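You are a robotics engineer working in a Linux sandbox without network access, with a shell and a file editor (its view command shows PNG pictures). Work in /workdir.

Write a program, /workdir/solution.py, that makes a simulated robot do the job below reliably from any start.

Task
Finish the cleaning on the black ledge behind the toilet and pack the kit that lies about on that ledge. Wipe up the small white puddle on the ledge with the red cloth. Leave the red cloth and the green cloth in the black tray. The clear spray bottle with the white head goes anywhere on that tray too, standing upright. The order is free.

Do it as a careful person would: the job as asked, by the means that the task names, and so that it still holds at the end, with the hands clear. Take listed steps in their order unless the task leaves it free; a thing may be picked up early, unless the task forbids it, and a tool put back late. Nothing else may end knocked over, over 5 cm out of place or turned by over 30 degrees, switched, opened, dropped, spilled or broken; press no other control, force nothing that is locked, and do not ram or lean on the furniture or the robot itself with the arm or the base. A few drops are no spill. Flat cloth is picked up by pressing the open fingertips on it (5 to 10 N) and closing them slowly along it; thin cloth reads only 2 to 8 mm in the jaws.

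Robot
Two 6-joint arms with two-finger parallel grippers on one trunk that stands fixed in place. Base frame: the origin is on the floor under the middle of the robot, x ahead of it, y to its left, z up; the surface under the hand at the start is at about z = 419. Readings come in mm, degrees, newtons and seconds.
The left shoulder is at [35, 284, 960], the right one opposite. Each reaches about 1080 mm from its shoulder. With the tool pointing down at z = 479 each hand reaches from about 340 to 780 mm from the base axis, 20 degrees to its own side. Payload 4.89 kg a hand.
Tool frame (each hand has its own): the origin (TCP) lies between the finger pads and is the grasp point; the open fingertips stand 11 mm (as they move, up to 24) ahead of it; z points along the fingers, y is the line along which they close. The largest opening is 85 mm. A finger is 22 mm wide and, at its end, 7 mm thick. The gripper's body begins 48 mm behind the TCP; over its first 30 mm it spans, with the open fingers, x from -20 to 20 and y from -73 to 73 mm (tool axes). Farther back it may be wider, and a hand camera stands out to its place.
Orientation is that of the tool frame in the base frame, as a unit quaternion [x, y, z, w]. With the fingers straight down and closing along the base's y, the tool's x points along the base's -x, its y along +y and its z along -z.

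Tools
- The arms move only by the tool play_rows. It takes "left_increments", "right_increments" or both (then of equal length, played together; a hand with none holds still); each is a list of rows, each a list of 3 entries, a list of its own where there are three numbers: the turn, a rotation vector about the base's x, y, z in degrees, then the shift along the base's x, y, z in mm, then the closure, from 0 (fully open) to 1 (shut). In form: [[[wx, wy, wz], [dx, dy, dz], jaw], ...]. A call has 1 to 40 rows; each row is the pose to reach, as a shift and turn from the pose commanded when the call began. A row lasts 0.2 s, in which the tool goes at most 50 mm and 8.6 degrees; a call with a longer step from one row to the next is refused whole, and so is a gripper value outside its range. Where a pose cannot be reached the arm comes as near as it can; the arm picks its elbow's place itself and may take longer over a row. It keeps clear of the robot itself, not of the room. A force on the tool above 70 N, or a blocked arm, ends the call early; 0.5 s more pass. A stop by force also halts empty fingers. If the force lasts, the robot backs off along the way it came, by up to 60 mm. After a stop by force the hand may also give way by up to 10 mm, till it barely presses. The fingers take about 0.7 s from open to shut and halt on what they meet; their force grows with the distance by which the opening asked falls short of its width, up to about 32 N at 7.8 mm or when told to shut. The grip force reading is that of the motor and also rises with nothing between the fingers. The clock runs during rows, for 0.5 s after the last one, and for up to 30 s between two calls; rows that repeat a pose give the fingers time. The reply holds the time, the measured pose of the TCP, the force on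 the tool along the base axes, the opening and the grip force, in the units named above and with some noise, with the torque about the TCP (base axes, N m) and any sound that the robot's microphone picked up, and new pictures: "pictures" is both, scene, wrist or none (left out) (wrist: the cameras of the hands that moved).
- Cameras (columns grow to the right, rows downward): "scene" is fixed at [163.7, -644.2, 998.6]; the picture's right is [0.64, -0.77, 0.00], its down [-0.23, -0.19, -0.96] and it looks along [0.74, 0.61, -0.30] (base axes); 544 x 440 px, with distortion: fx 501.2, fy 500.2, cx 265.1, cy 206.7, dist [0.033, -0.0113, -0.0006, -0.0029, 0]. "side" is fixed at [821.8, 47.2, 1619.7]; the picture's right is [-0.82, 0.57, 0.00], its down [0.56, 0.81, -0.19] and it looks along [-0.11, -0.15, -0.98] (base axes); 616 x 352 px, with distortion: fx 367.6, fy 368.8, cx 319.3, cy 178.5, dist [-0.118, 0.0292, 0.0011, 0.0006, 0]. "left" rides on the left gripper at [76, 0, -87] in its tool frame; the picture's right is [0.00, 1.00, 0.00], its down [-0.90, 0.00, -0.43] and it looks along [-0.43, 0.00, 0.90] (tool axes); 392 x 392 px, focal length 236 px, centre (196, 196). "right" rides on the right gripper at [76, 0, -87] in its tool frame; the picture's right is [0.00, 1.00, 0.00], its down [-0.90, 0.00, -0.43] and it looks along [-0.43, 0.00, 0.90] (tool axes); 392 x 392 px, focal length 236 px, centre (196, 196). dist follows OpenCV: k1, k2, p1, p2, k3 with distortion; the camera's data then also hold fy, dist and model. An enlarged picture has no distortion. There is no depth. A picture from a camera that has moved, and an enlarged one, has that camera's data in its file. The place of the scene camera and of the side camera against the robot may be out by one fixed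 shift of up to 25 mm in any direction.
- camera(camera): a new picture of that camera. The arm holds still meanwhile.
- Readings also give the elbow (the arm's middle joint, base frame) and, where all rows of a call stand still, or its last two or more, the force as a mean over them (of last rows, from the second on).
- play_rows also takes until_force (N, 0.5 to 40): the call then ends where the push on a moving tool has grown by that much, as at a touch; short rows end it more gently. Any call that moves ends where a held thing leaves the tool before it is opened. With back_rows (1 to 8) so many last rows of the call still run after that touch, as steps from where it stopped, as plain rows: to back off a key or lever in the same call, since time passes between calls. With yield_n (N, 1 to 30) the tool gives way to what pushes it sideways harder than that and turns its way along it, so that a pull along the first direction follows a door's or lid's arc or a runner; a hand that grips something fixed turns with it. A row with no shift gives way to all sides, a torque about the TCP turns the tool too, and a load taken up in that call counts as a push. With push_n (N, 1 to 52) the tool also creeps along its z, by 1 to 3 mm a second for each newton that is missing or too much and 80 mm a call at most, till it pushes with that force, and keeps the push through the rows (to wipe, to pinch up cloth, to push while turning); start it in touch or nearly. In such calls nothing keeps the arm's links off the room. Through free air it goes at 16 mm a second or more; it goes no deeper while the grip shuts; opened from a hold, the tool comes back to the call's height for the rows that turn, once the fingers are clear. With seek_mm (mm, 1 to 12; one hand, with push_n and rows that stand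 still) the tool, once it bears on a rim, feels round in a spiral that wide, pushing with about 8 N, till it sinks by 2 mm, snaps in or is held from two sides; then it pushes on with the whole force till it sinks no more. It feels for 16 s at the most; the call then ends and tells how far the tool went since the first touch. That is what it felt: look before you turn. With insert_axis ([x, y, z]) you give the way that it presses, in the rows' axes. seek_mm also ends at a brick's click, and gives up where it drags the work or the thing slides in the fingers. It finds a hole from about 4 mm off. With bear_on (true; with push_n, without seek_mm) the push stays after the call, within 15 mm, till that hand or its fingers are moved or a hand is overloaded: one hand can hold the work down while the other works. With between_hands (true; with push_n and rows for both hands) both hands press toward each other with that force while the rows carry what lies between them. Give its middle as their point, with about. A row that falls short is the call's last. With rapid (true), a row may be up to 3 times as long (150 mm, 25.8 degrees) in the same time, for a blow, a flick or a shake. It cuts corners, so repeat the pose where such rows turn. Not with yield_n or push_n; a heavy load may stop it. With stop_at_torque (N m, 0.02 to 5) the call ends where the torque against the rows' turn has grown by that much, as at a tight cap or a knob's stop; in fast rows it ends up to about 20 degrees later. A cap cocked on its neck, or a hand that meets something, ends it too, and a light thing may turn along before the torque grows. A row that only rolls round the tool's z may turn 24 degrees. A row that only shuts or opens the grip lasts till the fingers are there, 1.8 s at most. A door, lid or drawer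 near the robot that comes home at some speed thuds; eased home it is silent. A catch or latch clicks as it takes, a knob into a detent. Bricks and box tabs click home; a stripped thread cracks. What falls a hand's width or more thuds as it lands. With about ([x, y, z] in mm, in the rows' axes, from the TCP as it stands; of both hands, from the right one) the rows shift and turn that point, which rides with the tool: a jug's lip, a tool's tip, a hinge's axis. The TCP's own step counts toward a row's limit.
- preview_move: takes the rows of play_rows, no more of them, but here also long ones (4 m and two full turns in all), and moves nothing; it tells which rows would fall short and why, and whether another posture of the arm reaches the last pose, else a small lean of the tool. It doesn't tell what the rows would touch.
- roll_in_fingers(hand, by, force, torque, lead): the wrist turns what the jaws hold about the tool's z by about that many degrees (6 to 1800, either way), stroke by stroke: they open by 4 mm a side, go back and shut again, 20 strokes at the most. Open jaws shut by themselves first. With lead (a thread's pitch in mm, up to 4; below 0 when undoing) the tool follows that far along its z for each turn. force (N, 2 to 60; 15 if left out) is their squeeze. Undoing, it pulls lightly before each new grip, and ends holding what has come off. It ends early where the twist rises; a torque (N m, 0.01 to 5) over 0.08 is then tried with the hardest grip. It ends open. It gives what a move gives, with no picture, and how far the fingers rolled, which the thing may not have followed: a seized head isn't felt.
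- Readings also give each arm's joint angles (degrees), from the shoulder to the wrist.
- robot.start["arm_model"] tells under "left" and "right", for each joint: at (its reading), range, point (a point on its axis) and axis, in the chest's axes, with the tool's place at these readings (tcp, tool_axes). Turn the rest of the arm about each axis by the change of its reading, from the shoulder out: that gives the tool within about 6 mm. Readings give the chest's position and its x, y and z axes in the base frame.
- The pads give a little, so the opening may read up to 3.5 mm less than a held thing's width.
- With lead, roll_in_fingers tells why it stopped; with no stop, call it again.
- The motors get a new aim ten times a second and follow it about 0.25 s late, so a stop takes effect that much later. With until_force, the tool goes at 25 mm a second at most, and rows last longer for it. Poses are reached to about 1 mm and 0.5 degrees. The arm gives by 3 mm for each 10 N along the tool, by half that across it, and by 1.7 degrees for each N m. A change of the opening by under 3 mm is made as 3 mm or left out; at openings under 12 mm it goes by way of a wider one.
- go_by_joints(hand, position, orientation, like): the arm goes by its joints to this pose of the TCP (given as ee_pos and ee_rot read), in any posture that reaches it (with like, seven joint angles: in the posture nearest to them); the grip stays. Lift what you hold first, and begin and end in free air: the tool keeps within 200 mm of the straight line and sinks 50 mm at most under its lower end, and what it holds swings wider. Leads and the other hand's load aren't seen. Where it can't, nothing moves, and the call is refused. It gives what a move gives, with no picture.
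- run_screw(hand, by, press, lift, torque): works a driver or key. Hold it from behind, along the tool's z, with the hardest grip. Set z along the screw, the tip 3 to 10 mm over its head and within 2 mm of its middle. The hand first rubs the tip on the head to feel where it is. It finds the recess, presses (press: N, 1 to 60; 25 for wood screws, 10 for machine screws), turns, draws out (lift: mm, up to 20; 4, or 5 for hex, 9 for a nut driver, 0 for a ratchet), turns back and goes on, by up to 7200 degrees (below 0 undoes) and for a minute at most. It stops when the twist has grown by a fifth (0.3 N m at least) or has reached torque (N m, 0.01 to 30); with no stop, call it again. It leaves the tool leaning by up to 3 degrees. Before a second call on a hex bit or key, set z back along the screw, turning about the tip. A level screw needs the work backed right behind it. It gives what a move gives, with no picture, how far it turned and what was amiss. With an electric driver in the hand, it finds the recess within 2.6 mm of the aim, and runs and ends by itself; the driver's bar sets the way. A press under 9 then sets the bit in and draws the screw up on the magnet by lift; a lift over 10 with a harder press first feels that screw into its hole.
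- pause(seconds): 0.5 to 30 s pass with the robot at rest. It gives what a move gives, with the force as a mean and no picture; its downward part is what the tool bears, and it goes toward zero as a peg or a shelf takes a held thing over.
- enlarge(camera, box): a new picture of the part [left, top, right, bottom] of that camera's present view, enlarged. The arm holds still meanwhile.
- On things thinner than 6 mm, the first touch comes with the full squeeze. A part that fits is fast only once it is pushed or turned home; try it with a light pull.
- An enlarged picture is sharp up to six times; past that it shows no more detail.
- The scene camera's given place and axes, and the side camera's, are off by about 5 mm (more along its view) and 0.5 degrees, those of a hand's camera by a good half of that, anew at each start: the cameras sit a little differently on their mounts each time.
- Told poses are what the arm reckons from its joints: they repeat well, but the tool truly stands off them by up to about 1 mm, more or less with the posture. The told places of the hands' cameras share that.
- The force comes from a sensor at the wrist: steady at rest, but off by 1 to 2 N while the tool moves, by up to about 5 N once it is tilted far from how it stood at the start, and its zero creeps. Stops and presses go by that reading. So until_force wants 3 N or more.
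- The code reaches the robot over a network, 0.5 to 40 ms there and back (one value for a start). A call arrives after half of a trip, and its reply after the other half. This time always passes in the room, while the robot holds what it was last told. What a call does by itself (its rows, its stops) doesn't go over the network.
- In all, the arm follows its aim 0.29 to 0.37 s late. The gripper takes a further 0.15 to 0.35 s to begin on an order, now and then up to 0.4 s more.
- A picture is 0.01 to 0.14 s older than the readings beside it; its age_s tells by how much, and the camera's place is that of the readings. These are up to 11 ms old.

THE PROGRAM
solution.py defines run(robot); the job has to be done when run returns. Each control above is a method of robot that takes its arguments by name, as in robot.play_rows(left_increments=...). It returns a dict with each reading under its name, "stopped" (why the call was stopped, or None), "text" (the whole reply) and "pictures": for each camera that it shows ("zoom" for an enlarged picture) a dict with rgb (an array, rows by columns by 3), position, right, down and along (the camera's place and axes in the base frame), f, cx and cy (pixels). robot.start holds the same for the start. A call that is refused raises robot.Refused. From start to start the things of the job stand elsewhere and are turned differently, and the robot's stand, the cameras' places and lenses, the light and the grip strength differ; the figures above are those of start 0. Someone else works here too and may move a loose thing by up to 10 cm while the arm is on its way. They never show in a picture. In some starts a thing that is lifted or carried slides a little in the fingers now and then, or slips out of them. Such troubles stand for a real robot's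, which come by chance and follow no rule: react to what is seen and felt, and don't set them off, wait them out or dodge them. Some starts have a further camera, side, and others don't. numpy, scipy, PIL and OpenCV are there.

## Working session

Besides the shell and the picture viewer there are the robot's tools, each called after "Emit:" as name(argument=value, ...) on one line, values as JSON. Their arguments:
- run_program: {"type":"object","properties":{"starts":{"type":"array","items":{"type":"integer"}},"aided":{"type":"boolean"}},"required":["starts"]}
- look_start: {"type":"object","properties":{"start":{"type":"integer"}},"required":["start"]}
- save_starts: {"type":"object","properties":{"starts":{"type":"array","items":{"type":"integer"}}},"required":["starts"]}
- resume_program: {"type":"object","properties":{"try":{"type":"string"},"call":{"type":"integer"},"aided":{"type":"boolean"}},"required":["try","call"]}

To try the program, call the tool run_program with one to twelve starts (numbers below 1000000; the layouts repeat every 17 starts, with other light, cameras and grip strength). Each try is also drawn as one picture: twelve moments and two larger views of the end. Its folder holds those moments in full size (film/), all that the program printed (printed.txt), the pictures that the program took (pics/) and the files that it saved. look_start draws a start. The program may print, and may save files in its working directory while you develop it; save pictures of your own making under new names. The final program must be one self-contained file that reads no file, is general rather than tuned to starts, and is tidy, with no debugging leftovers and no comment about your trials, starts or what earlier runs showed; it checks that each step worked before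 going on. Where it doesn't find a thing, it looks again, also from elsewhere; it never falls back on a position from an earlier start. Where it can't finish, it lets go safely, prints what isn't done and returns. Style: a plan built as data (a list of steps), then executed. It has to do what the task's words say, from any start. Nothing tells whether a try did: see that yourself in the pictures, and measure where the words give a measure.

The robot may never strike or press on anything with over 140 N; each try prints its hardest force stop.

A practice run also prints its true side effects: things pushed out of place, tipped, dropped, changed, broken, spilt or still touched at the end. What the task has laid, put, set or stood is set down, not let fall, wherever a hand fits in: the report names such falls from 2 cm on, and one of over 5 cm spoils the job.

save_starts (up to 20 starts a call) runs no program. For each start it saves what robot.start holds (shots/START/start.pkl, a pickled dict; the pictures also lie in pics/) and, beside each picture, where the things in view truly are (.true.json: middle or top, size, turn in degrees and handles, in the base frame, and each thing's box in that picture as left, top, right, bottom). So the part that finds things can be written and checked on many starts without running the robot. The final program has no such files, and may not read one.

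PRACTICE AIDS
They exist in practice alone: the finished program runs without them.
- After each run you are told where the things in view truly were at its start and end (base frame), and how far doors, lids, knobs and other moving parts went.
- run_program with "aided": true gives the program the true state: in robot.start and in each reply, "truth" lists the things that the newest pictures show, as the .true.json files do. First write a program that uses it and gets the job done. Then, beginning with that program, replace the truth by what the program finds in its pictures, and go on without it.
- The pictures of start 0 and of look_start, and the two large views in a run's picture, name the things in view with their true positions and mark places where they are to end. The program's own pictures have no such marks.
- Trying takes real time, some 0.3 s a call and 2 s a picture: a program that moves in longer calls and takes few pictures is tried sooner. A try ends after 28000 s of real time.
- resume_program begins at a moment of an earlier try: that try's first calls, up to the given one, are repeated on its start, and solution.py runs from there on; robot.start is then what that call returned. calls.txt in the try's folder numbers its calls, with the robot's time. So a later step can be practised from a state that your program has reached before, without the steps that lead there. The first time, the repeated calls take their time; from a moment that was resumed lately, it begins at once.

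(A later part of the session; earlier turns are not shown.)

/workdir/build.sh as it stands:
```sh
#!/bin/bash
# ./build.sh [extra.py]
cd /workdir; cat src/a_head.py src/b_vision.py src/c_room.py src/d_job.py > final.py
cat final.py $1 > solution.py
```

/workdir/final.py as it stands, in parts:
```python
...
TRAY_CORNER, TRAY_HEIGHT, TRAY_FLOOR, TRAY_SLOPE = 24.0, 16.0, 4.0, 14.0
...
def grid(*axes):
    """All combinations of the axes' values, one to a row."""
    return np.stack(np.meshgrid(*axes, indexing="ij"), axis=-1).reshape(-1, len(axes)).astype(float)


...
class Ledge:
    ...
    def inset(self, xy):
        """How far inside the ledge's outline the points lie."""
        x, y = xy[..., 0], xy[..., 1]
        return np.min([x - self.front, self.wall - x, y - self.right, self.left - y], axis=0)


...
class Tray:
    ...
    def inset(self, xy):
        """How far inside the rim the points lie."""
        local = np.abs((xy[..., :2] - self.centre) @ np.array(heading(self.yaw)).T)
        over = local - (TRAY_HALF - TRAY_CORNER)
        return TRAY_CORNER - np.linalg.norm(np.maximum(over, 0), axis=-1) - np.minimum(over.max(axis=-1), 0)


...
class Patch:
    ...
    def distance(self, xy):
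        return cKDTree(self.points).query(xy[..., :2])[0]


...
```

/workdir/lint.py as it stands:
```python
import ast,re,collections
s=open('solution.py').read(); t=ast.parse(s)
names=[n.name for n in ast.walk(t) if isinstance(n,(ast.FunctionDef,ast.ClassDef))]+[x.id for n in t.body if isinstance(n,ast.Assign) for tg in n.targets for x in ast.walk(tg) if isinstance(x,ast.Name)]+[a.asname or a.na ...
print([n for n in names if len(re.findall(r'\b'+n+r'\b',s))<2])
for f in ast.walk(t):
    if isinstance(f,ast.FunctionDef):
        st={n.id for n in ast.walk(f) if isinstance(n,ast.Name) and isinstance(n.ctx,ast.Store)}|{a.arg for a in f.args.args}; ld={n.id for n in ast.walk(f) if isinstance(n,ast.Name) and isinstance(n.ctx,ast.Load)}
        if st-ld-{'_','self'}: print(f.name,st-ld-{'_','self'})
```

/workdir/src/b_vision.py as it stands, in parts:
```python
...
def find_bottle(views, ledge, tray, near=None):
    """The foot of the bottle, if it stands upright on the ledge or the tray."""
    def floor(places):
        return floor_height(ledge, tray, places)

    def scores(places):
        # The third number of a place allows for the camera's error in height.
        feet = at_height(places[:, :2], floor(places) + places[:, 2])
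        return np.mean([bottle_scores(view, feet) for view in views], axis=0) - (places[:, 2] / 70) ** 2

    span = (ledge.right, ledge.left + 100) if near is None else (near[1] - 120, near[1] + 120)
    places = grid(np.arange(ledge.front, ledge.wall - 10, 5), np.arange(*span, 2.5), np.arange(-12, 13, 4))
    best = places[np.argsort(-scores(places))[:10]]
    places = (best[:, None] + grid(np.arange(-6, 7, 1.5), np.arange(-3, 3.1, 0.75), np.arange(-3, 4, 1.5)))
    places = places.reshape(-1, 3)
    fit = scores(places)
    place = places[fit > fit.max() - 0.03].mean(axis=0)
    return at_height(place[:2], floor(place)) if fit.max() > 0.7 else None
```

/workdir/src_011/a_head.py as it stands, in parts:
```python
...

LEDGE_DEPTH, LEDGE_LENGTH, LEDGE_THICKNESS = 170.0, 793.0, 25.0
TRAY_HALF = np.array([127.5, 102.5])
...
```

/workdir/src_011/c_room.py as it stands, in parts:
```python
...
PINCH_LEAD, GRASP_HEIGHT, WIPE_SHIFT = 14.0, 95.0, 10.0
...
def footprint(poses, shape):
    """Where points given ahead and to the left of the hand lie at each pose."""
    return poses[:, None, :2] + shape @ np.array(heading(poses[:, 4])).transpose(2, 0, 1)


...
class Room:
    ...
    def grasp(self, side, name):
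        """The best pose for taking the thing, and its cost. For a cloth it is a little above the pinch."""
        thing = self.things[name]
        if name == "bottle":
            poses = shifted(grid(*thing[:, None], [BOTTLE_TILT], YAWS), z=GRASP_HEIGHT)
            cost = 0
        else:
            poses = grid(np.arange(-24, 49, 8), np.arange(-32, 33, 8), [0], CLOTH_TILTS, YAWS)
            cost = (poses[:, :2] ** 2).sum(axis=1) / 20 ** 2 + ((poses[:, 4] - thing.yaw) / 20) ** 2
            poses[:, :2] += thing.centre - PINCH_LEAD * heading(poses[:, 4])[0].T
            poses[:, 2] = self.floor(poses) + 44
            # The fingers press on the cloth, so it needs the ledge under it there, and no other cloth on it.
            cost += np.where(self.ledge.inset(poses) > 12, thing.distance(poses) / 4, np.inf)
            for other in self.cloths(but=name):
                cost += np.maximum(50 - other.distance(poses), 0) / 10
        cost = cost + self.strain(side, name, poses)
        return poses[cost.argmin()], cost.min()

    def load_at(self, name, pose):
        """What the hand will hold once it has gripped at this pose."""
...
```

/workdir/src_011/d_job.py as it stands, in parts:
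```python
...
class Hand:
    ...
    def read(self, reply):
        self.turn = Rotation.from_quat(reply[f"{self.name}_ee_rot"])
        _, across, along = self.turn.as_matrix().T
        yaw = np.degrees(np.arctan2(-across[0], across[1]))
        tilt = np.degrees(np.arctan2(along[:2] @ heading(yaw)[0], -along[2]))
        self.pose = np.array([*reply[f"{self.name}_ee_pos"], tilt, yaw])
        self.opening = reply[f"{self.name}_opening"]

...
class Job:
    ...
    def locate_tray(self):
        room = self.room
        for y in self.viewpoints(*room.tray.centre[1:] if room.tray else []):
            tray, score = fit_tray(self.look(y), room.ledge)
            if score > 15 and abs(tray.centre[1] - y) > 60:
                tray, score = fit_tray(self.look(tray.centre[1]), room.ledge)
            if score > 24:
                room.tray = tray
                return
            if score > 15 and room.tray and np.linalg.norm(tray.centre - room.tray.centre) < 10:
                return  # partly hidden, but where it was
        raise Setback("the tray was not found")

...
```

```bash
cd /workdir && sed -i 's/0.5<r\[.s.\]<0.8:/0.7<r["s"]<0.885:/' t19.py && python3 t19.py v/b_new.pkl | tail -22
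```

```text
close0 28 mean [-1.2  0.9] sd [3.4 2.3] max [7.2 5.3] score 0.96 0.97 0.98
close1 28 mean [-0.7  0.6] sd [3.7 2.2] max [7.6 6.1] score 0.96 0.97 0.98
both 28 mean [-0.5  0.7] sd [1.9 2.1] max [3.9 5.6] score 0.92 0.94 0.97
pair diff 56 mean [ 0.2 -0.4] sd [1.5 1.7] max [2.9 4.5] score 0.90 0.96 0.97
[3, 3, 3, 3, 3, 3, 3, 3, 4, 4, 4, 5]
scores hist [  0   0   0   0   0   0   0   0   0   0   7   4  14  12   1   1   4  16
  36 131]
011_start65 229_left.png eye y 5 [972.7 248.2  -9. ] 0.74 init err [  2.7 533.2] tray 44
009_start40 015_right.png eye y -360 [ 982.3 -233.5   -8.2] 0.79 init err [12.3  1.5] tray -336
011_start65 266_left.png eye y 247 [974.3 248.8  -7.8] 0.85 init err [  4.3 533.8] tray 42
011_start65 195_left.png eye y 250 [972.  248.8  -7.5] 0.85 init err [  2.  533.8] tray 44
011_start65 268_left.png eye y 209 [979.  249.6  -9.5] 0.85 init err [  9.  534.6] tray 37
011_start84 015_right.png eye y -314 [ 974.1 -187.2   -5.5] 0.85 init err [ 4.1 -2.2] tray -328
011_start65 231_left.png eye y 210 [978.9 248.9  -9.1] 0.86 init err [  8.9 533.9] tray 37
011_start65 197_left.png eye y 209 [977.9 249.5  -8.7] 0.86 init err [  7.9 534.5] tray 38
011_start65 244_left.png eye y 210 [976.8 249.1  -8.9] 0.86 init err [  6.8 534.1] tray 39
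011_start65 219_left.png eye y 210 [975.8 248.9  -8.1] 0.86 init err [  5.8 533.9] tray 40
011_start65 257_left.png eye y 209 [975.1 247.9  -7.8] 0.86 init err [  5.1 532.9] tray 41
009_start39 015_right.png eye y -407 [ 830.6 -284.    -4.6] 0.86 init err [10.6  1. ] tray -364
011_start73 133_left.png eye y 272 [850.9 272.   -2.1] 0.87 init err [ 30.9 557. ] tray 38
011_start70 134_left.png eye y 271 [842.5 271.4  -3.4] 0.87 init err [ 22.5 556.4] tray 36
010_start63 015_right.png eye y -406 [ 829.3 -283.2   -5.4] 0.87 init err [9.3 1.8] tray -369
```

```bash
cd /workdir && python3 - <<'EOF'
s=open('src/b_vision.py').read()
s=s.replace('if fit.max() > 0.7 else None','if fit.max() > 0.78 else None')
open('src/b_vision.py','w').write(s)
s=open('src/d_job.py').read()
s=s.replace('if score > 15 and abs(','if score > 10 and abs(').replace('if score > 24:','if score > 17:').replace('if score > 15 and room.tray','if score > 10 and room.tray')
open('src/d_job.py','w').write(s)
s=open('src/c_room.py').read()
s=s.replace('''                cost += np.maximum(50 - other.distance(poses), 0) / 10
''','''                cost += np.maximum(50 - other.distance(poses), 0) / 10
            # Fingers that close across the tray's rim would drag the tray along.
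            tips = self.tray.inset(footprint(poses, grid([PINCH_LEAD], [-50, 0, 50])))
            cost += np.clip(np.minimum(TRAY_SLOPE + 8 - tips.min(axis=1), tips.max(axis=1) + 12), 0, 20) / 3
''')
open('src/c_room.py','w').write(s)
EOF
./build.sh; python3 lint.py; diff final_011.py final.py | head -120; sed -n 1,60p fuzz.py
```

```text
['LEDGE_THICKNESS']
269c269
<     """How well the rim shows at each pose (x, y, yaw). It shows best where it juts over the ledge."""
---
>     """How well the rim shows at each pose (x, y, yaw): dark within, and best where it juts over the ledge."""
273,279c273,280
<     z = ledge.top + TRAY_HEIGHT - 1
<     step = np.nan_to_num(view.sample(view.pale, at_height(rim + reach * out, z))
<                          - view.sample(view.pale, at_height(rim - reach * out, z)))
<     inner = at_height(rim - reach * out, z)
<     free = ((view.onto(inner, ledge.top - LEDGE_THICKNESS)[..., 0] < ledge.front - 6)
<             | (view.onto(inner, ledge.top)[..., 0] > ledge.wall + 6))
<     return np.where(free, np.clip(step, -0.3, 0.8), 0.25 * np.minimum(np.abs(step), 0.4)).sum(axis=1)
---
>     outer, inner, deep = (at_height(rim + run * out, ledge.top + TRAY_HEIGHT - 1) for run in (reach, -reach, -10))
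>     step = np.nan_to_num(view.sample(view.pale, outer) - view.sample(view.pale, inner))
>     behind = view.onto(inner, ledge.top)[..., 0]
>     juts = (behind < ledge.front - 4) | (behind > ledge.wall + 6)
>     shows = np.where(juts, np.clip(step, -0.3, 0.8), 0.25 * np.minimum(np.abs(step), 0.4))
>     wall = view.sample(view.pale, grid([ledge.wall], np.arange(ledge.right, ledge.left, 10), [ledge.top + 30]))
>     too_pale = np.clip(np.nan_to_num(view.sample(view.pale, deep) - np.nanmedian(wall) + 0.4) / 0.4, 0, 1)
>     return (shows - 0.8 * too_pale).sum(axis=1)
303c304
<     def pale(radius, angles, heights):
---
>     def sample(radius, angles, heights, image=view.pale):
305,306c306
<         points = feet[:, None] + radius * (np.cos(angle) * near + np.sin(angle) * side) + height * UP
<         return view.sample(view.pale, points)
---
>         return view.sample(image, feet[:, None] + radius * (np.cos(angle) * near + np.sin(angle) * side) + height * UP)
309c309
<         return pale(radius - blur, angles, heights) - pale(radius + blur, angles, heights)
---
>         return sample(radius - blur, angles, heights) - sample(radius + blur, angles, heights)
314c314,315
<     arc = [-40, -20, 20, 40]
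---
>     arc, rim = [-40, -20, 20, 40], (BOTTLE_RADIUS - 1, np.arange(-60, 61, 15), [4])
>     behind_cloth = sample(*rim, view.colour_mask("red") + view.colour_mask("green")) > 0.5
317,318c318,319
<              share(pale(15, arc, [154]) - pale(15, arc, [147]), 0.35),
<              share(pale(5, [-90, 0, 90], [197]) - pale(5, [-90, 0, 90], [216]), 0.25),
---
>              share(sample(15, arc, [154]) - sample(15, arc, [147]), 0.35),
>              share(sample(5, [-90, 0, 90], [197]) - sample(5, [-90, 0, 90], [216]), 0.25),
320,321c321,322
<              np.maximum(share(edge(BOTTLE_RADIUS - 1, np.arange(-60, 61, 15), [4]), 0.7), 0.15)]
<     on_black = pale(24, [-90, 90], [160]).min(axis=1) < pale(15, [0], [160])[:, 0] - 1.2
---
>              np.maximum(share(np.where(behind_cloth, 0.35, edge(*rim)), 0.7), 0.15)]
>     on_black = sample(24, [-90, 90], [160]).min(axis=1) < sample(15, [0], [160])[:, 0] - 1.2
333c334
<         return np.mean([bottle_scores(view, feet) for view in views], axis=0) - (places[:, 2] / 40) ** 2
---
>         return np.mean([bottle_scores(view, feet) for view in views], axis=0) - (places[:, 2] / 70) ** 2
336,337c337,338
<     places = grid(np.arange(ledge.front, ledge.wall - 15, 5), np.arange(*span, 2.5), [-4, 0, 4])
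<     best = places[np.argsort(-scores(places))[:6]]
---
>     places = grid(np.arange(ledge.front, ledge.wall - 10, 5), np.arange(*span, 2.5), np.arange(-12, 13, 4))
>     best = places[np.argsort(-scores(places))[:10]]
342,343c343
<     return at_height(place[:2], floor(place)) if fit.max() > 0.7 else None
< 
---
>     return at_height(place[:2], floor(place)) if fit.max() > 0.78 else None
530a531,533
>             # Fingers that close across the tray's rim would drag the tray along.
>             tips = self.tray.inset(footprint(poses, grid([PINCH_LEAD], [-50, 0, 50])))
>             cost += np.clip(np.minimum(TRAY_SLOPE + 8 - tips.min(axis=1), tips.max(axis=1) + 12), 0, 20) / 3
845c848
<             if score > 15 and abs(tray.centre[1] - y) > 60:
---
>             if score > 10 and abs(tray.centre[1] - y) > 60:
847c850
<             if score > 24:
---
>             if score > 17:
850c853
<             if score > 15 and room.tray and np.linalg.norm(tray.centre - room.tray.centre) < 10:
---
>             if score > 10 and room.tray and np.linalg.norm(tray.centre - room.tray.centre) < 10:
# offline logic test: stand-in robot with things moved / dropped at random moments
import sys,traceback,builtins,collections
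exec(open('fake.py').read().split("if __name__")[0])
def seen(v,P): return abs(P.mean(0)[1]-v.eye[1])<240
def fit_tray(v,l): return (W.tray,40 if abs(W.tray.centre[1]-v.eye[1])<130 else 20) if abs(W.tray.centre[1]-v.eye[1])<480 else (Tray(np.array([800.,-400]),0),10)
def tray_scores(v,l,poses,r): return np.where(np.linalg.norm(poses[:,:2]-W.tray.centre,axis=1)<15,20,5)
def find_cloth(v,l,n,h): return (Patch(W.things[n]),True) if n in W.things and seen(v,W.things[n]) else (None,False)
def find_bottle(v,l,t,near=None):
    B=W.things.get('bottle')
    return at_height(B[0],floor_height(l,t,B[0])) if B is not None and seen(v[0],B) else None
def liquid_left(v,l,p): return 0 if seen(v,p.points) and W.rng.random()<0.85 else 500
def free(n,P):
    if n=='tray':
        T=Tray(P,W.tray.yaw); rim=P+tray_outline()[0]@np.array(heading(T.yaw))
        return rim[:,0].max()<W.ledge.wall+3 and W.ledge.inset(P)>15 and all(T.inset(Q).max()<0 or W.tray.inset(Q.mean(0))>0 for Q in [*W.things.values(),W.puddle.points]) 
    if W.ledge.inset(P.mean(0))<(25 if n=='bottle' else 40) or P[:,0].max()>W.ledge.wall-(30 if n=='bottle' else 0): return False
    r=25*(n=='bottle')
    if W.tray.inset(P).max()>-r: return False
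    return all(Patch(Q).distance(P).min()>r+25*(m=='bottle')+2 for m,Q in [*W.things.items(),('p',W.puddle.points)] if m!=n)
class R2(Robot):
    def play_rows(s,**k):
        s.n=getattr(s,'n',0)+1; rng=W.rng
        if s.n>1500: raise RuntimeError('endless')
        h=[a for a in k if 'incr' in a][0].split('_')[0]; rows=k[h+'_increments']
        if s.n>=W.move_at:
            n=rng.choice(['tray',*W.things])
            for _ in range(60):
                d=rng.uniform(-100,100,2)
                if not 30<np.linalg.norm(d)<100: continue
                if free(n,(W.tray.centre if n=='tray' else W.things[n])+d):
                    if n=='tray':
                        for m,Q in W.things.items():
                            if W.tray.inset(Q.mean(0))>0: W.things[m]=Q+d
                        W.tray=Tray(W.tray.centre+d,W.tray.yaw)
                    else: W.things[n]=W.things[n]+d
                    W.log.append(f'MOVED {n} {d}'); W.move_at=1e9; break
        if h in s.held and rows[-1][2]==1 and np.abs(rows[-1][1]).max()>20 and rng.random()<W.slip:
            k[h+'_increments']=rows[:rng.integers(1,len(rows)+1)]; Robot.play_rows(s,**k)
            a=s.R[h].as_matrix()[:,1]; M=np.array(heading(np.degrees(np.arctan2(-a[0],a[1])))); n,P=s.held.pop(h); W.things[n]=s.p[h][:2]+P@M; s.o[h]=0; s.lost=h
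            W.log.append(f'SLIP {n} {W.things[n].mean(0)-W.o}'); W.slip=0
            return s.rep('slipped')
        if rows[-1][2]==1 and h not in s.held and (getattr(s,'lost',0)==h or min(Patch(Q).distance(s.p[h]) for Q in W.things.values())>15):
            s.lost=h; s.o[h]=0; s.p[h]=s.p[h]+rows[-1][1]; s.R[h]=Rotation.from_rotvec(rows[-1][0],degrees=True)*s.R[h]; return s.rep(None)
        if rows[-1][2]<1 and getattr(s,'lost',0)==h: s.lost=0; s.o[h]=85
        return Robot.play_rows(s,**k)
stat=collections.Counter()
for seed in range(int(sys.argv[1]),int(sys.argv[2])):
    W.rng=np.random.default_rng(seed); k=W.rng.choice(list(LAY)); setup(k); W.move_at=W.rng.integers(5,80); W.slip=0.12*(seed%2)
    r=R2(); out=[]; print=lambda s:out.append(s.strip()) if 'setback' in s or 'DONE' in s else 0
    try: run(r)
    except Exception: out.append('CRASH '+traceback.format_exc()[-400:])
    T=W.things; ok=len(T)==3 and all(np.mean(W.tray.inset(T[n])>0)>.8 for n in T); said=not any('DONE' in o or 'CRASH' in o for o in out)
    stat[ok,said]+=1
    if not(ok and said) or len(out)>2: builtins.print(seed,'lay',k,ok,[l for l in W.log if l[0] in 'MS'],list(collections.Counter(o.replace('setback: ','') for o in out).items()),flush=True)
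builtins.print(stat)
```

```bash
cd /workdir && sed -i 's/^LEDGE_DEPTH, LEDGE_LENGTH, LEDGE_THICKNESS = 170.0, 793.0, 25.0/LEDGE_DEPTH, LEDGE_LENGTH = 170.0, 793.0/' src/a_head.py && ./build.sh && python3 lint.py; sed -i 's/<130 else 20)/<130 else 14)/; s/np.array(\[800.,-400\]),0),10)/np.array([800.,-400]),0),8)/; s/axis=1)<15,20,5)/axis=1)<15,14,3)/' fuzz.py; (Q=1 timeout 550 python3 fuzz.py 0 14 > v/f1.txt 2>&1 &  Q=1 timeout 550 python3 fuzz.py 14 28 > v/f2.txt 2>&1; wait); cut -c1-400 v/f1.txt v/f2.txt
```

```text
[]
Counter({(True, True): 14})
Counter({(True, True): 14})
```

Emit:
run_program(starts=[65,75,74,76,77,78])

```text
start 65: the program ran to its end; ended at 205 s after 125 calls; force stops 0; side effects: none; picture: runs/012_start65/film.png
truly, at the start (base frame, mm): cleaning cloth middle [960.0, -191.0, 595.0], its own corners [[887.0, -140.0, 591.0], [886.0, -151.0, 591.0], [886.0, -149.0, 595.0], [892.0, -140.0, 596.0]], 27% lying open; tray middle [923.0, 169.0, 597.0], turned 97.0 degrees; cleaning cloth middle [964.0, -413.0, 598.0], its own corners [[909.0, -313.0, 591.0], [907.0, -329.0, 596.0], [892.0, -327.0, 599.0], [917.0, -317.0, 605.0]], 28% lying open; plain spray bottle middle [970.0, -285.0, 671.0], turned -90.0 degrees; hand spray middle [818.0, 202.0, 445.0], turned -90.0 degrees; hand spray trigger middle [860.0, 202.0, 465.0], turned to -0.0 degrees (shut 0.0, open 10.0)
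truly, at the end (base frame, mm): cleaning cloth middle [954.0, 112.0, 608.0], its own corners [[886.0, 122.0, 594.0], [892.0, 139.0, 594.0], [890.0, 141.0, 595.0], [897.0, 154.0, 594.0]], 21% lying open; tray middle [923.0, 169.0, 597.0], turned 97.0 degrees; cleaning cloth middle [891.0, 197.0, 614.0], its own corners [[822.0, 209.0, 600.0], [821.0, 209.0, 604.0], [805.0, 207.0, 610.0], [819.0, 227.0, 610.0]], 20% lying open; plain spray bottle middle [976.0, 249.0, 675.0], turned -83.0 degrees; plain spray head middle [975.0, 255.0, 699.0], turned -83.0 degrees; plain spray trigger middle [973.0, 274.0, 767.0], turned to -0.0 degrees (shut 0.0, open 22.0); flush button middle [985.0, -190.0, 998.0], slid to -0.0 (shut 0.0, open 12.0); hand spray middle [818.0, 202.0, 445.0], turned -90.0 degrees; hand spray trigger middle [860.0, 202.0, 465.0], turned to -0.0 degrees (shut 0.0, open 10.0)
truly, parts that move: hand spray trigger turns from 0 (shut) to 10 (open) degrees: -0 at the start, -0 to -0 on the way, -0 at the end; plain spray trigger turns from 0 (shut) to 22 (open) degrees: -0 at the start, -0 to -0 on the way, -0 at the end; flush button slides from 0 (shut) to 12 (open) mm: -0 at the start, -0 to -0 on the way, -0 at the end; toilet lid turns from 0 (shut) to 99 (open) degrees: -0 at the start, -0 to -0 on the way, -0 at the end; toilet seat turns from 0 (shut) to 97 (open) degrees: -0 at the start, -0 to -0 on the way, -0 at the end; angle valve knob turns from 0 (shut) to 90 (open) degrees: 90 at the start, 90 to 90 on the way, 90 at the end
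find the ledge and the kit
wipe up the puddle with the red cloth
lay the red cloth in the tray
stand the spray bottle on the tray
lay the green cloth in the tray
All done.

start 75: the program ran to its end; ended at 218 s after 127 calls; force stops 0; side effects: none; picture: runs/012_start75/film.png
truly, at the start (base frame, mm): cleaning cloth middle [910.0, -241.0, 595.0], its own corners [[837.0, -189.0, 591.0], [836.0, -201.0, 591.0], [836.0, -199.0, 595.0], [842.0, -189.0, 596.0]], 27% lying open; tray middle [892.0, 117.0, 597.0], turned -90.0 degrees; cleaning cloth middle [914.0, -463.0, 598.0], its own corners [[859.0, -363.0, 591.0], [857.0, -378.0, 596.0], [842.0, -377.0, 599.0], [867.0, -367.0, 605.0]], 28% lying open; plain spray bottle middle [920.0, -335.0, 671.0], turned -90.0 degrees; plain spray head middle [920.0, -329.0, 695.0], turned -90.0 degrees; plain spray trigger middle [920.0, -310.0, 763.0], turned to -0.0 degrees (shut 0.0, open 22.0); flush button middle [935.0, -240.0, 998.0], slid to -0.0 (shut 0.0, open 12.0); hand spray middle [768.0, 152.0, 445.0], turned -90.0 degrees; hand spray trigger middle [810.0, 152.0, 465.0], turned to -0.0 degrees (shut 0.0, open 10.0)
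truly, at the end (base frame, mm): cleaning cloth middle [925.0, 195.0, 608.0], its own corners [[864.0, 221.0, 594.0], [868.0, 232.0, 599.0], [867.0, 237.0, 600.0], [874.0, 234.0, 595.0]], 17% lying open; tray middle [892.0, 117.0, 597.0], turned -90.0 degrees; cleaning cloth middle [886.0, 139.0, 615.0], its own corners [[840.0, 224.0, 602.0], [836.0, 208.0, 602.0], [819.0, 208.0, 603.0], [841.0, 216.0, 619.0]], 23% lying open; plain spray bottle middle [942.0, 33.0, 675.0], turned -82.0 degrees; flush button middle [935.0, -240.0, 998.0], slid to -0.0 (shut 0.0, open 12.0); plain spray trigger middle [939.0, 58.0, 767.0], turned to -0.0 degrees (shut 0.0, open 22.0); plain spray head middle [941.0, 39.0, 699.0], turned -82.0 degrees; hand spray middle [768.0, 152.0, 445.0], turned -90.0 degrees; hand spray trigger middle [810.0, 152.0, 465.0], turned to -0.0 degrees (shut 0.0, open 10.0)
truly, parts that move: plain spray trigger turns from 0 (shut) to 22 (open) degrees: -0 at the start, -0 to -0 on the way, -0 at the end; flush button slides from 0 (shut) to 12 (open) mm: -0 at the start, -0 to -0 on the way, -0 at the end; hand spray trigger turns from 0 (shut) to 10 (open) degrees: -0 at the start, -0 to -0 on the way, -0 at the end; toilet lid turns from 0 (shut) to 99 (open) degrees: -0 at the start, -0 to -0 on the way, -0 at the end; toilet seat turns from 0 (shut) to 97 (open) degrees: -0 at the start, -0 to -0 on the way, -0 at the end; angle valve knob turns from 0 (shut) to 90 (open) degrees: 90 at the start, 90 to 90 on the way, 90 at the end
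find the ledge and the kit
wipe up the puddle with the red cloth
lay the red cloth in the tray
stand the spray bottle on the tray
lay the green cloth in the tray
All done.

start 74: the program ran to its end; ended at 275 s after 156 calls; force stops 0; side effects: none; picture: runs/012_start74/film.png
truly, at the start (base frame, mm): cleaning cloth middle [960.0, -141.0, 595.0], its own corners [[887.0, -89.0, 591.0], [886.0, -101.0, 591.0], [886.0, -99.0, 595.0], [892.0, -89.0, 596.0]], 27% lying open; tray middle [921.0, 206.0, 597.0], turned 179.0 degrees; cleaning cloth middle [964.0, -363.0, 598.0], its own corners [[909.0, -263.0, 591.0], [907.0, -278.0, 596.0], [892.0, -277.0, 599.0], [917.0, -267.0, 605.0]], 28% lying open; plain spray bottle middle [970.0, -235.0, 671.0], turned -90.0 degrees; plain spray head middle [970.0, -229.0, 695.0], turned -90.0 degrees; plain spray trigger middle [970.0, -210.0, 763.0], turned to -0.0 degrees (shut 0.0, open 22.0); squeegee middle [740.0, -760.0, 812.0], turned -2.0 degrees; flush button middle [985.0, -140.0, 998.0], slid to -0.0 (shut 0.0, open 12.0); funnel middle [965.0, -735.0, 844.0], turned -90.0 degrees
truly, at the end (base frame, mm): cleaning cloth middle [982.0, 252.0, 613.0], its own corners [[917.0, 272.0, 594.0], [932.0, 297.0, 598.0], [930.0, 302.0, 602.0], [934.0, 300.0, 596.0]], 15% lying open; tray middle [921.0, 206.0, 597.0], turned 179.0 degrees; cleaning cloth middle [880.0, 192.0, 614.0], its own corners [[802.0, 219.0, 600.0], [813.0, 205.0, 601.0], [798.0, 201.0, 611.0], [817.0, 221.0, 605.0]], 19% lying open; plain spray bottle middle [988.0, 146.0, 675.0], turned -91.0 degrees; plain spray trigger middle [988.0, 172.0, 767.0], turned to -0.0 degrees (shut 0.0, open 22.0); plain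 spray head middle [988.0, 152.0, 699.0], turned -91.0 degrees; flush button middle [985.0, -140.0, 998.0], slid to -0.0 (shut 0.0, open 12.0); hand spray middle [818.0, 252.0, 445.0], turned -90.0 degrees; hand spray trigger middle [860.0, 252.0, 465.0], turned to -0.0 degrees (shut 0.0, open 10.0)
truly, parts that move: plain spray trigger turns from 0 (shut) to 22 (open) degrees: -0 at the start, -0 to -0 on the way, -0 at the end; flush button slides from 0 (shut) to 12 (open) mm: -0 at the start, -0 to -0 on the way, -0 at the end; hand spray trigger turns from 0 (shut) to 10 (open) degrees: -0 at the start, -0 to -0 on the way, -0 at the end; toilet lid turns from 0 (shut) to 99 (open) degrees: -0 at the start, -0 to -0 on the way, -0 at the end; toilet seat turns from 0 (shut) to 97 (open) degrees: -0 at the start, -0 to -0 on the way, -0 at the end; angle valve knob turns from 0 (shut) to 90 (open) degrees: 90 at the start, 90 to 90 on the way, 90 at the end
find the ledge and the kit
wipe up the puddle with the red cloth
lay the red cloth in the tray
stand the spray bottle on the tray
lay the green cloth in the tray
All done.

start 76: the program ran to its end; ended at 221 s after 127 calls; force stops 0; side effects: none; picture: runs/012_start76/film.png
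truly, at the start (base frame, mm): cleaning cloth middle [910.0, -241.0, 595.0], its own corners [[837.0, -189.0, 591.0], [836.0, -201.0, 591.0], [836.0, -199.0, 595.0], [842.0, -189.0, 596.0]], 27% lying open; tray middle [885.0, 105.0, 597.0], turned -94.0 degrees; cleaning cloth middle [914.0, -463.0, 598.0], its own corners [[859.0, -363.0, 591.0], [857.0, -378.0, 596.0], [842.0, -377.0, 599.0], [867.0, -367.0, 605.0]], 28% lying open; plain spray bottle middle [920.0, -335.0, 671.0], turned -90.0 degrees; plain spray head middle [920.0, -329.0, 695.0], turned -90.0 degrees; plain spray trigger middle [920.0, -310.0, 763.0], turned to -0.0 degrees (shut 0.0, open 22.0); flush button middle [935.0, -240.0, 998.0], slid to -0.0 (shut 0.0, open 12.0); squeegee middle [690.0, -860.0, 812.0], turned -2.0 degrees
truly, at the end (base frame, mm): cleaning cloth middle [926.0, 168.0, 611.0], its own corners [[866.0, 193.0, 597.0], [870.0, 194.0, 595.0], [870.0, 198.0, 595.0], [880.0, 215.0, 594.0]], 18% lying open; tray middle [885.0, 105.0, 597.0], turned -94.0 degrees; cleaning cloth middle [849.0, 74.0, 614.0], its own corners [[800.0, 136.0, 596.0], [799.0, 124.0, 600.0], [787.0, 134.0, 607.0], [813.0, 141.0, 605.0]], 19% lying open; plain spray bottle middle [944.0, 25.0, 675.0], turned -82.0 degrees; flush button middle [935.0, -240.0, 998.0], slid to -0.0 (shut 0.0, open 12.0); plain spray trigger middle [941.0, 50.0, 767.0], turned to -0.0 degrees (shut 0.0, open 22.0); plain spray head middle [943.0, 31.0, 699.0], turned -82.0 degrees; hand spray middle [768.0, 152.0, 445.0], turned -90.0 degrees; hand spray trigger middle [810.0, 152.0, 465.0], turned to -0.0 degrees (shut 0.0, open 10.0)
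truly, parts that move: plain spray trigger turns from 0 (shut) to 22 (open) degrees: -0 at the start, -0 to -0 on the way, -0 at the end; flush button slides from 0 (shut) to 12 (open) mm: -0 at the start, -0 to -0 on the way, -0 at the end; hand spray trigger turns from 0 (shut) to 10 (open) degrees: -0 at the start, -0 to -0 on the way, -0 at the end; toilet lid turns from 0 (shut) to 99 (open) degrees: -0 at the start, -0 to -0 on the way, -0 at the end; toilet seat turns from 0 (shut) to 97 (open) degrees: -0 at the start, -0 to -0 on the way, -0 at the end; angle valve knob turns from 0 (shut) to 90 (open) degrees: 90 at the start, 90 to 90 on the way, 90 at the end
find the ledge and the kit
wipe up the puddle with the red cloth
lay the red cloth in the tray
stand the spray bottle on the tray
lay the green cloth in the tray
All done.

start 77: the program ran to its end; ended at 231 s after 129 calls; force stops 0; side effects: none; picture: runs/012_start77/film.png
truly, at the start (base frame, mm): cleaning cloth middle [860.0, -191.0, 595.0], its own corners [[787.0, -139.0, 591.0], [786.0, -151.0, 591.0], [786.0, -149.0, 595.0], [792.0, -139.0, 596.0]], 27% lying open; tray middle [816.0, 199.0, 597.0], turned -106.0 degrees; cleaning cloth middle [864.0, -413.0, 598.0], its own corners [[809.0, -313.0, 591.0], [807.0, -328.0, 596.0], [792.0, -327.0, 599.0], [817.0, -317.0, 605.0]], 28% lying open; plain spray bottle middle [870.0, -285.0, 671.0], turned -90.0 degrees; plain spray head middle [870.0, -279.0, 695.0], turned -90.0 degrees; plain spray trigger middle [870.0, -260.0, 763.0], turned to -0.0 degrees (shut 0.0, open 22.0); flush button middle [885.0, -190.0, 998.0], slid to -0.0 (shut 0.0, open 12.0); hand spray middle [718.0, 202.0, 445.0],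 turned -90.0 degrees; hand spray trigger middle [760.0, 202.0, 465.0], turned to -0.0 degrees (shut 0.0, open 10.0); squeegee middle [640.0, -810.0, 812.0], turned -2.0 degrees
truly, at the end (base frame, mm): cleaning cloth middle [862.0, 253.0, 611.0], its own corners [[805.0, 294.0, 597.0], [819.0, 307.0, 606.0], [823.0, 314.0, 612.0], [830.0, 313.0, 608.0]], 17% lying open; tray middle [816.0, 199.0, 597.0], turned -106.0 degrees; cleaning cloth middle [783.0, 173.0, 612.0], its own corners [[740.0, 249.0, 596.0], [739.0, 242.0, 600.0], [724.0, 245.0, 608.0], [752.0, 251.0, 610.0]], 21% lying open; plain spray bottle middle [853.0, 108.0, 675.0], turned -90.0 degrees; plain spray trigger middle [853.0, 133.0, 767.0], turned to -0.0 degrees (shut 0.0, open 22.0); plain spray head middle [853.0, 114.0, 699.0], turned -90.0 degrees; flush button middle [885.0, -190.0, 998.0], slid to -0.0 (shut 0.0, open 12.0); hand spray middle [718.0, 202.0, 445.0], turned -90.0 degrees; hand spray trigger middle [760.0, 202.0, 465.0], turned to -0.0 degrees (shut 0.0, open 10.0)
truly, parts that move: plain spray trigger turns from 0 (shut) to 22 (open) degrees: -0 at the start, -0 to -0 on the way, -0 at the end; flush button slides from 0 (shut) to 12 (open) mm: -0 at the start, -0 to -0 on the way, -0 at the end; hand spray trigger turns from 0 (shut) to 10 (open) degrees: -0 at the start, -0 to -0 on the way, -0 at the end; toilet lid turns from 0 (shut) to 99 (open) degrees: -0 at the start, -0 to -0 on the way, -0 at the end; toilet seat turns from 0 (shut) to 97 (open) degrees: -0 at the start, -0 to -0 on the way, -0 at the end; angle valve knob turns from 0 (shut) to 90 (open) degrees: 90 at the start, 90 to 90 on the way, 90 at the end
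find the ledge and the kit
wipe up the puddle with the red cloth
lay the red cloth in the tray
stand the spray bottle on the tray
lay the green cloth in the tray
All done.

start 78: the program ran to its end; ended at 220 s after 128 calls; force stops 0; side effects: none; picture: runs/012_start78/film.png
truly, at the start (base frame, mm): cleaning cloth middle [910.0, -191.0, 595.0], its own corners [[837.0, -140.0, 591.0], [836.0, -151.0, 591.0], [836.0, -149.0, 595.0], [842.0, -140.0, 596.0]], 27% lying open; tray middle [882.0, 170.0, 597.0], turned -97.0 degrees; cleaning cloth middle [914.0, -413.0, 598.0], its own corners [[859.0, -313.0, 591.0], [857.0, -329.0, 596.0], [842.0, -327.0, 599.0], [867.0, -317.0, 605.0]], 28% lying open; plain spray bottle middle [920.0, -285.0, 671.0], turned -90.0 degrees; plain spray head middle [920.0, -279.0, 695.0], turned -90.0 degrees; plain spray trigger middle [920.0, -260.0, 763.0], turned to -0.0 degrees (shut 0.0, open 22.0); flush button middle [935.0, -190.0, 998.0], slid to -0.0 (shut 0.0, open 12.0)
truly, at the end (base frame, mm): cleaning cloth middle [919.0, 237.0, 612.0], its own corners [[865.0, 280.0, 596.0], [867.0, 283.0, 615.0], [866.0, 286.0, 622.0], [871.0, 287.0, 620.0]], 16% lying open; tray middle [882.0, 170.0, 597.0], turned -97.0 degrees; cleaning cloth middle [857.0, 134.0, 613.0], its own corners [[801.0, 191.0, 596.0], [802.0, 183.0, 600.0], [789.0, 194.0, 602.0], [812.0, 202.0, 604.0]], 20% lying open; plain spray bottle middle [942.0, 92.0, 675.0], turned -74.0 degrees; flush button middle [935.0, -190.0, 998.0], slid to -0.0 (shut 0.0, open 12.0); plain spray trigger middle [935.0, 116.0, 767.0], turned to -0.0 degrees (shut 0.0, open 22.0); plain spray head middle [940.0, 98.0, 699.0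], turned -74.0 degrees; hand spray middle [768.0, 202.0, 445.0], turned -90.0 degrees; hand spray trigger middle [810.0, 202.0, 465.0], turned to -0.0 degrees (shut 0.0, open 10.0)
truly, parts that move: plain spray trigger turns from 0 (shut) to 22 (open) degrees: -0 at the start, -0 to -0 on the way, -0 at the end; flush button slides from 0 (shut) to 12 (open) mm: -0 at the start, -0 to -0 on the way, -0 at the end; hand spray trigger turns from 0 (shut) to 10 (open) degrees: -0 at the start, -0 to -0 on the way, -0 at the end; toilet lid turns from 0 (shut) to 99 (open) degrees: -0 at the start, -0 to -0 on the way, -0 at the end; toilet seat turns from 0 (shut) to 97 (open) degrees: -0 at the start, -0 to -0 on the way, -0 at the end; angle valve knob turns from 0 (shut) to 90 (open) degrees: 90 at the start, 90 to 90 on the way, 90 at the end
find the ledge and the kit
wipe up the puddle with the red cloth
lay the red cloth in the tray
stand the spray bottle on the tray
lay the green cloth in the tray
All done.
```

```bash
cd /workdir && python3 ends.py 012 && cat ends.py
```

```text
# ends.py RUNPREFIX : last overhead look + last slanting look + scene end view per start
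import sys,glob,cv2,numpy as np,re
rows=[]
for r in sorted(sum([glob.glob(f'runs/{a}*') for a in sys.argv[1:]],[])):
    P=sorted(glob.glob(r+'/p[0-9]*.png'),key=lambda f:int(re.search(r'/p(\d+)',f)[1])) or sorted(glob.glob(r+'/pics/*.png'))
    a=cv2.imread(P[-2])[::-1,::-1][100:300,70:320]; b=cv2.imread(P[-1])[::-1,::-1][90:250,96:296]
    s=cv2.imread(sorted(glob.glob(r+'/film/*.png'))[-1]); s=s[120:400,40:390]
    ims=[cv2.resize(i,(325,260),interpolation=cv2.INTER_CUBIC) for i in(a,b,s)]
    im=(255*(np.hstack(ims)/255.)**0.6).astype(np.uint8); cv2.putText(im,r[5:],(4,16),0,0.55,(0,255,255),1); rows.append(im)
while len(rows)%2: rows.append(rows[0]*0)
cv2.imwrite('v/a.png',np.vstack([np.hstack(rows[i:i+2]) for i in range(0,len(rows),2)]))
```

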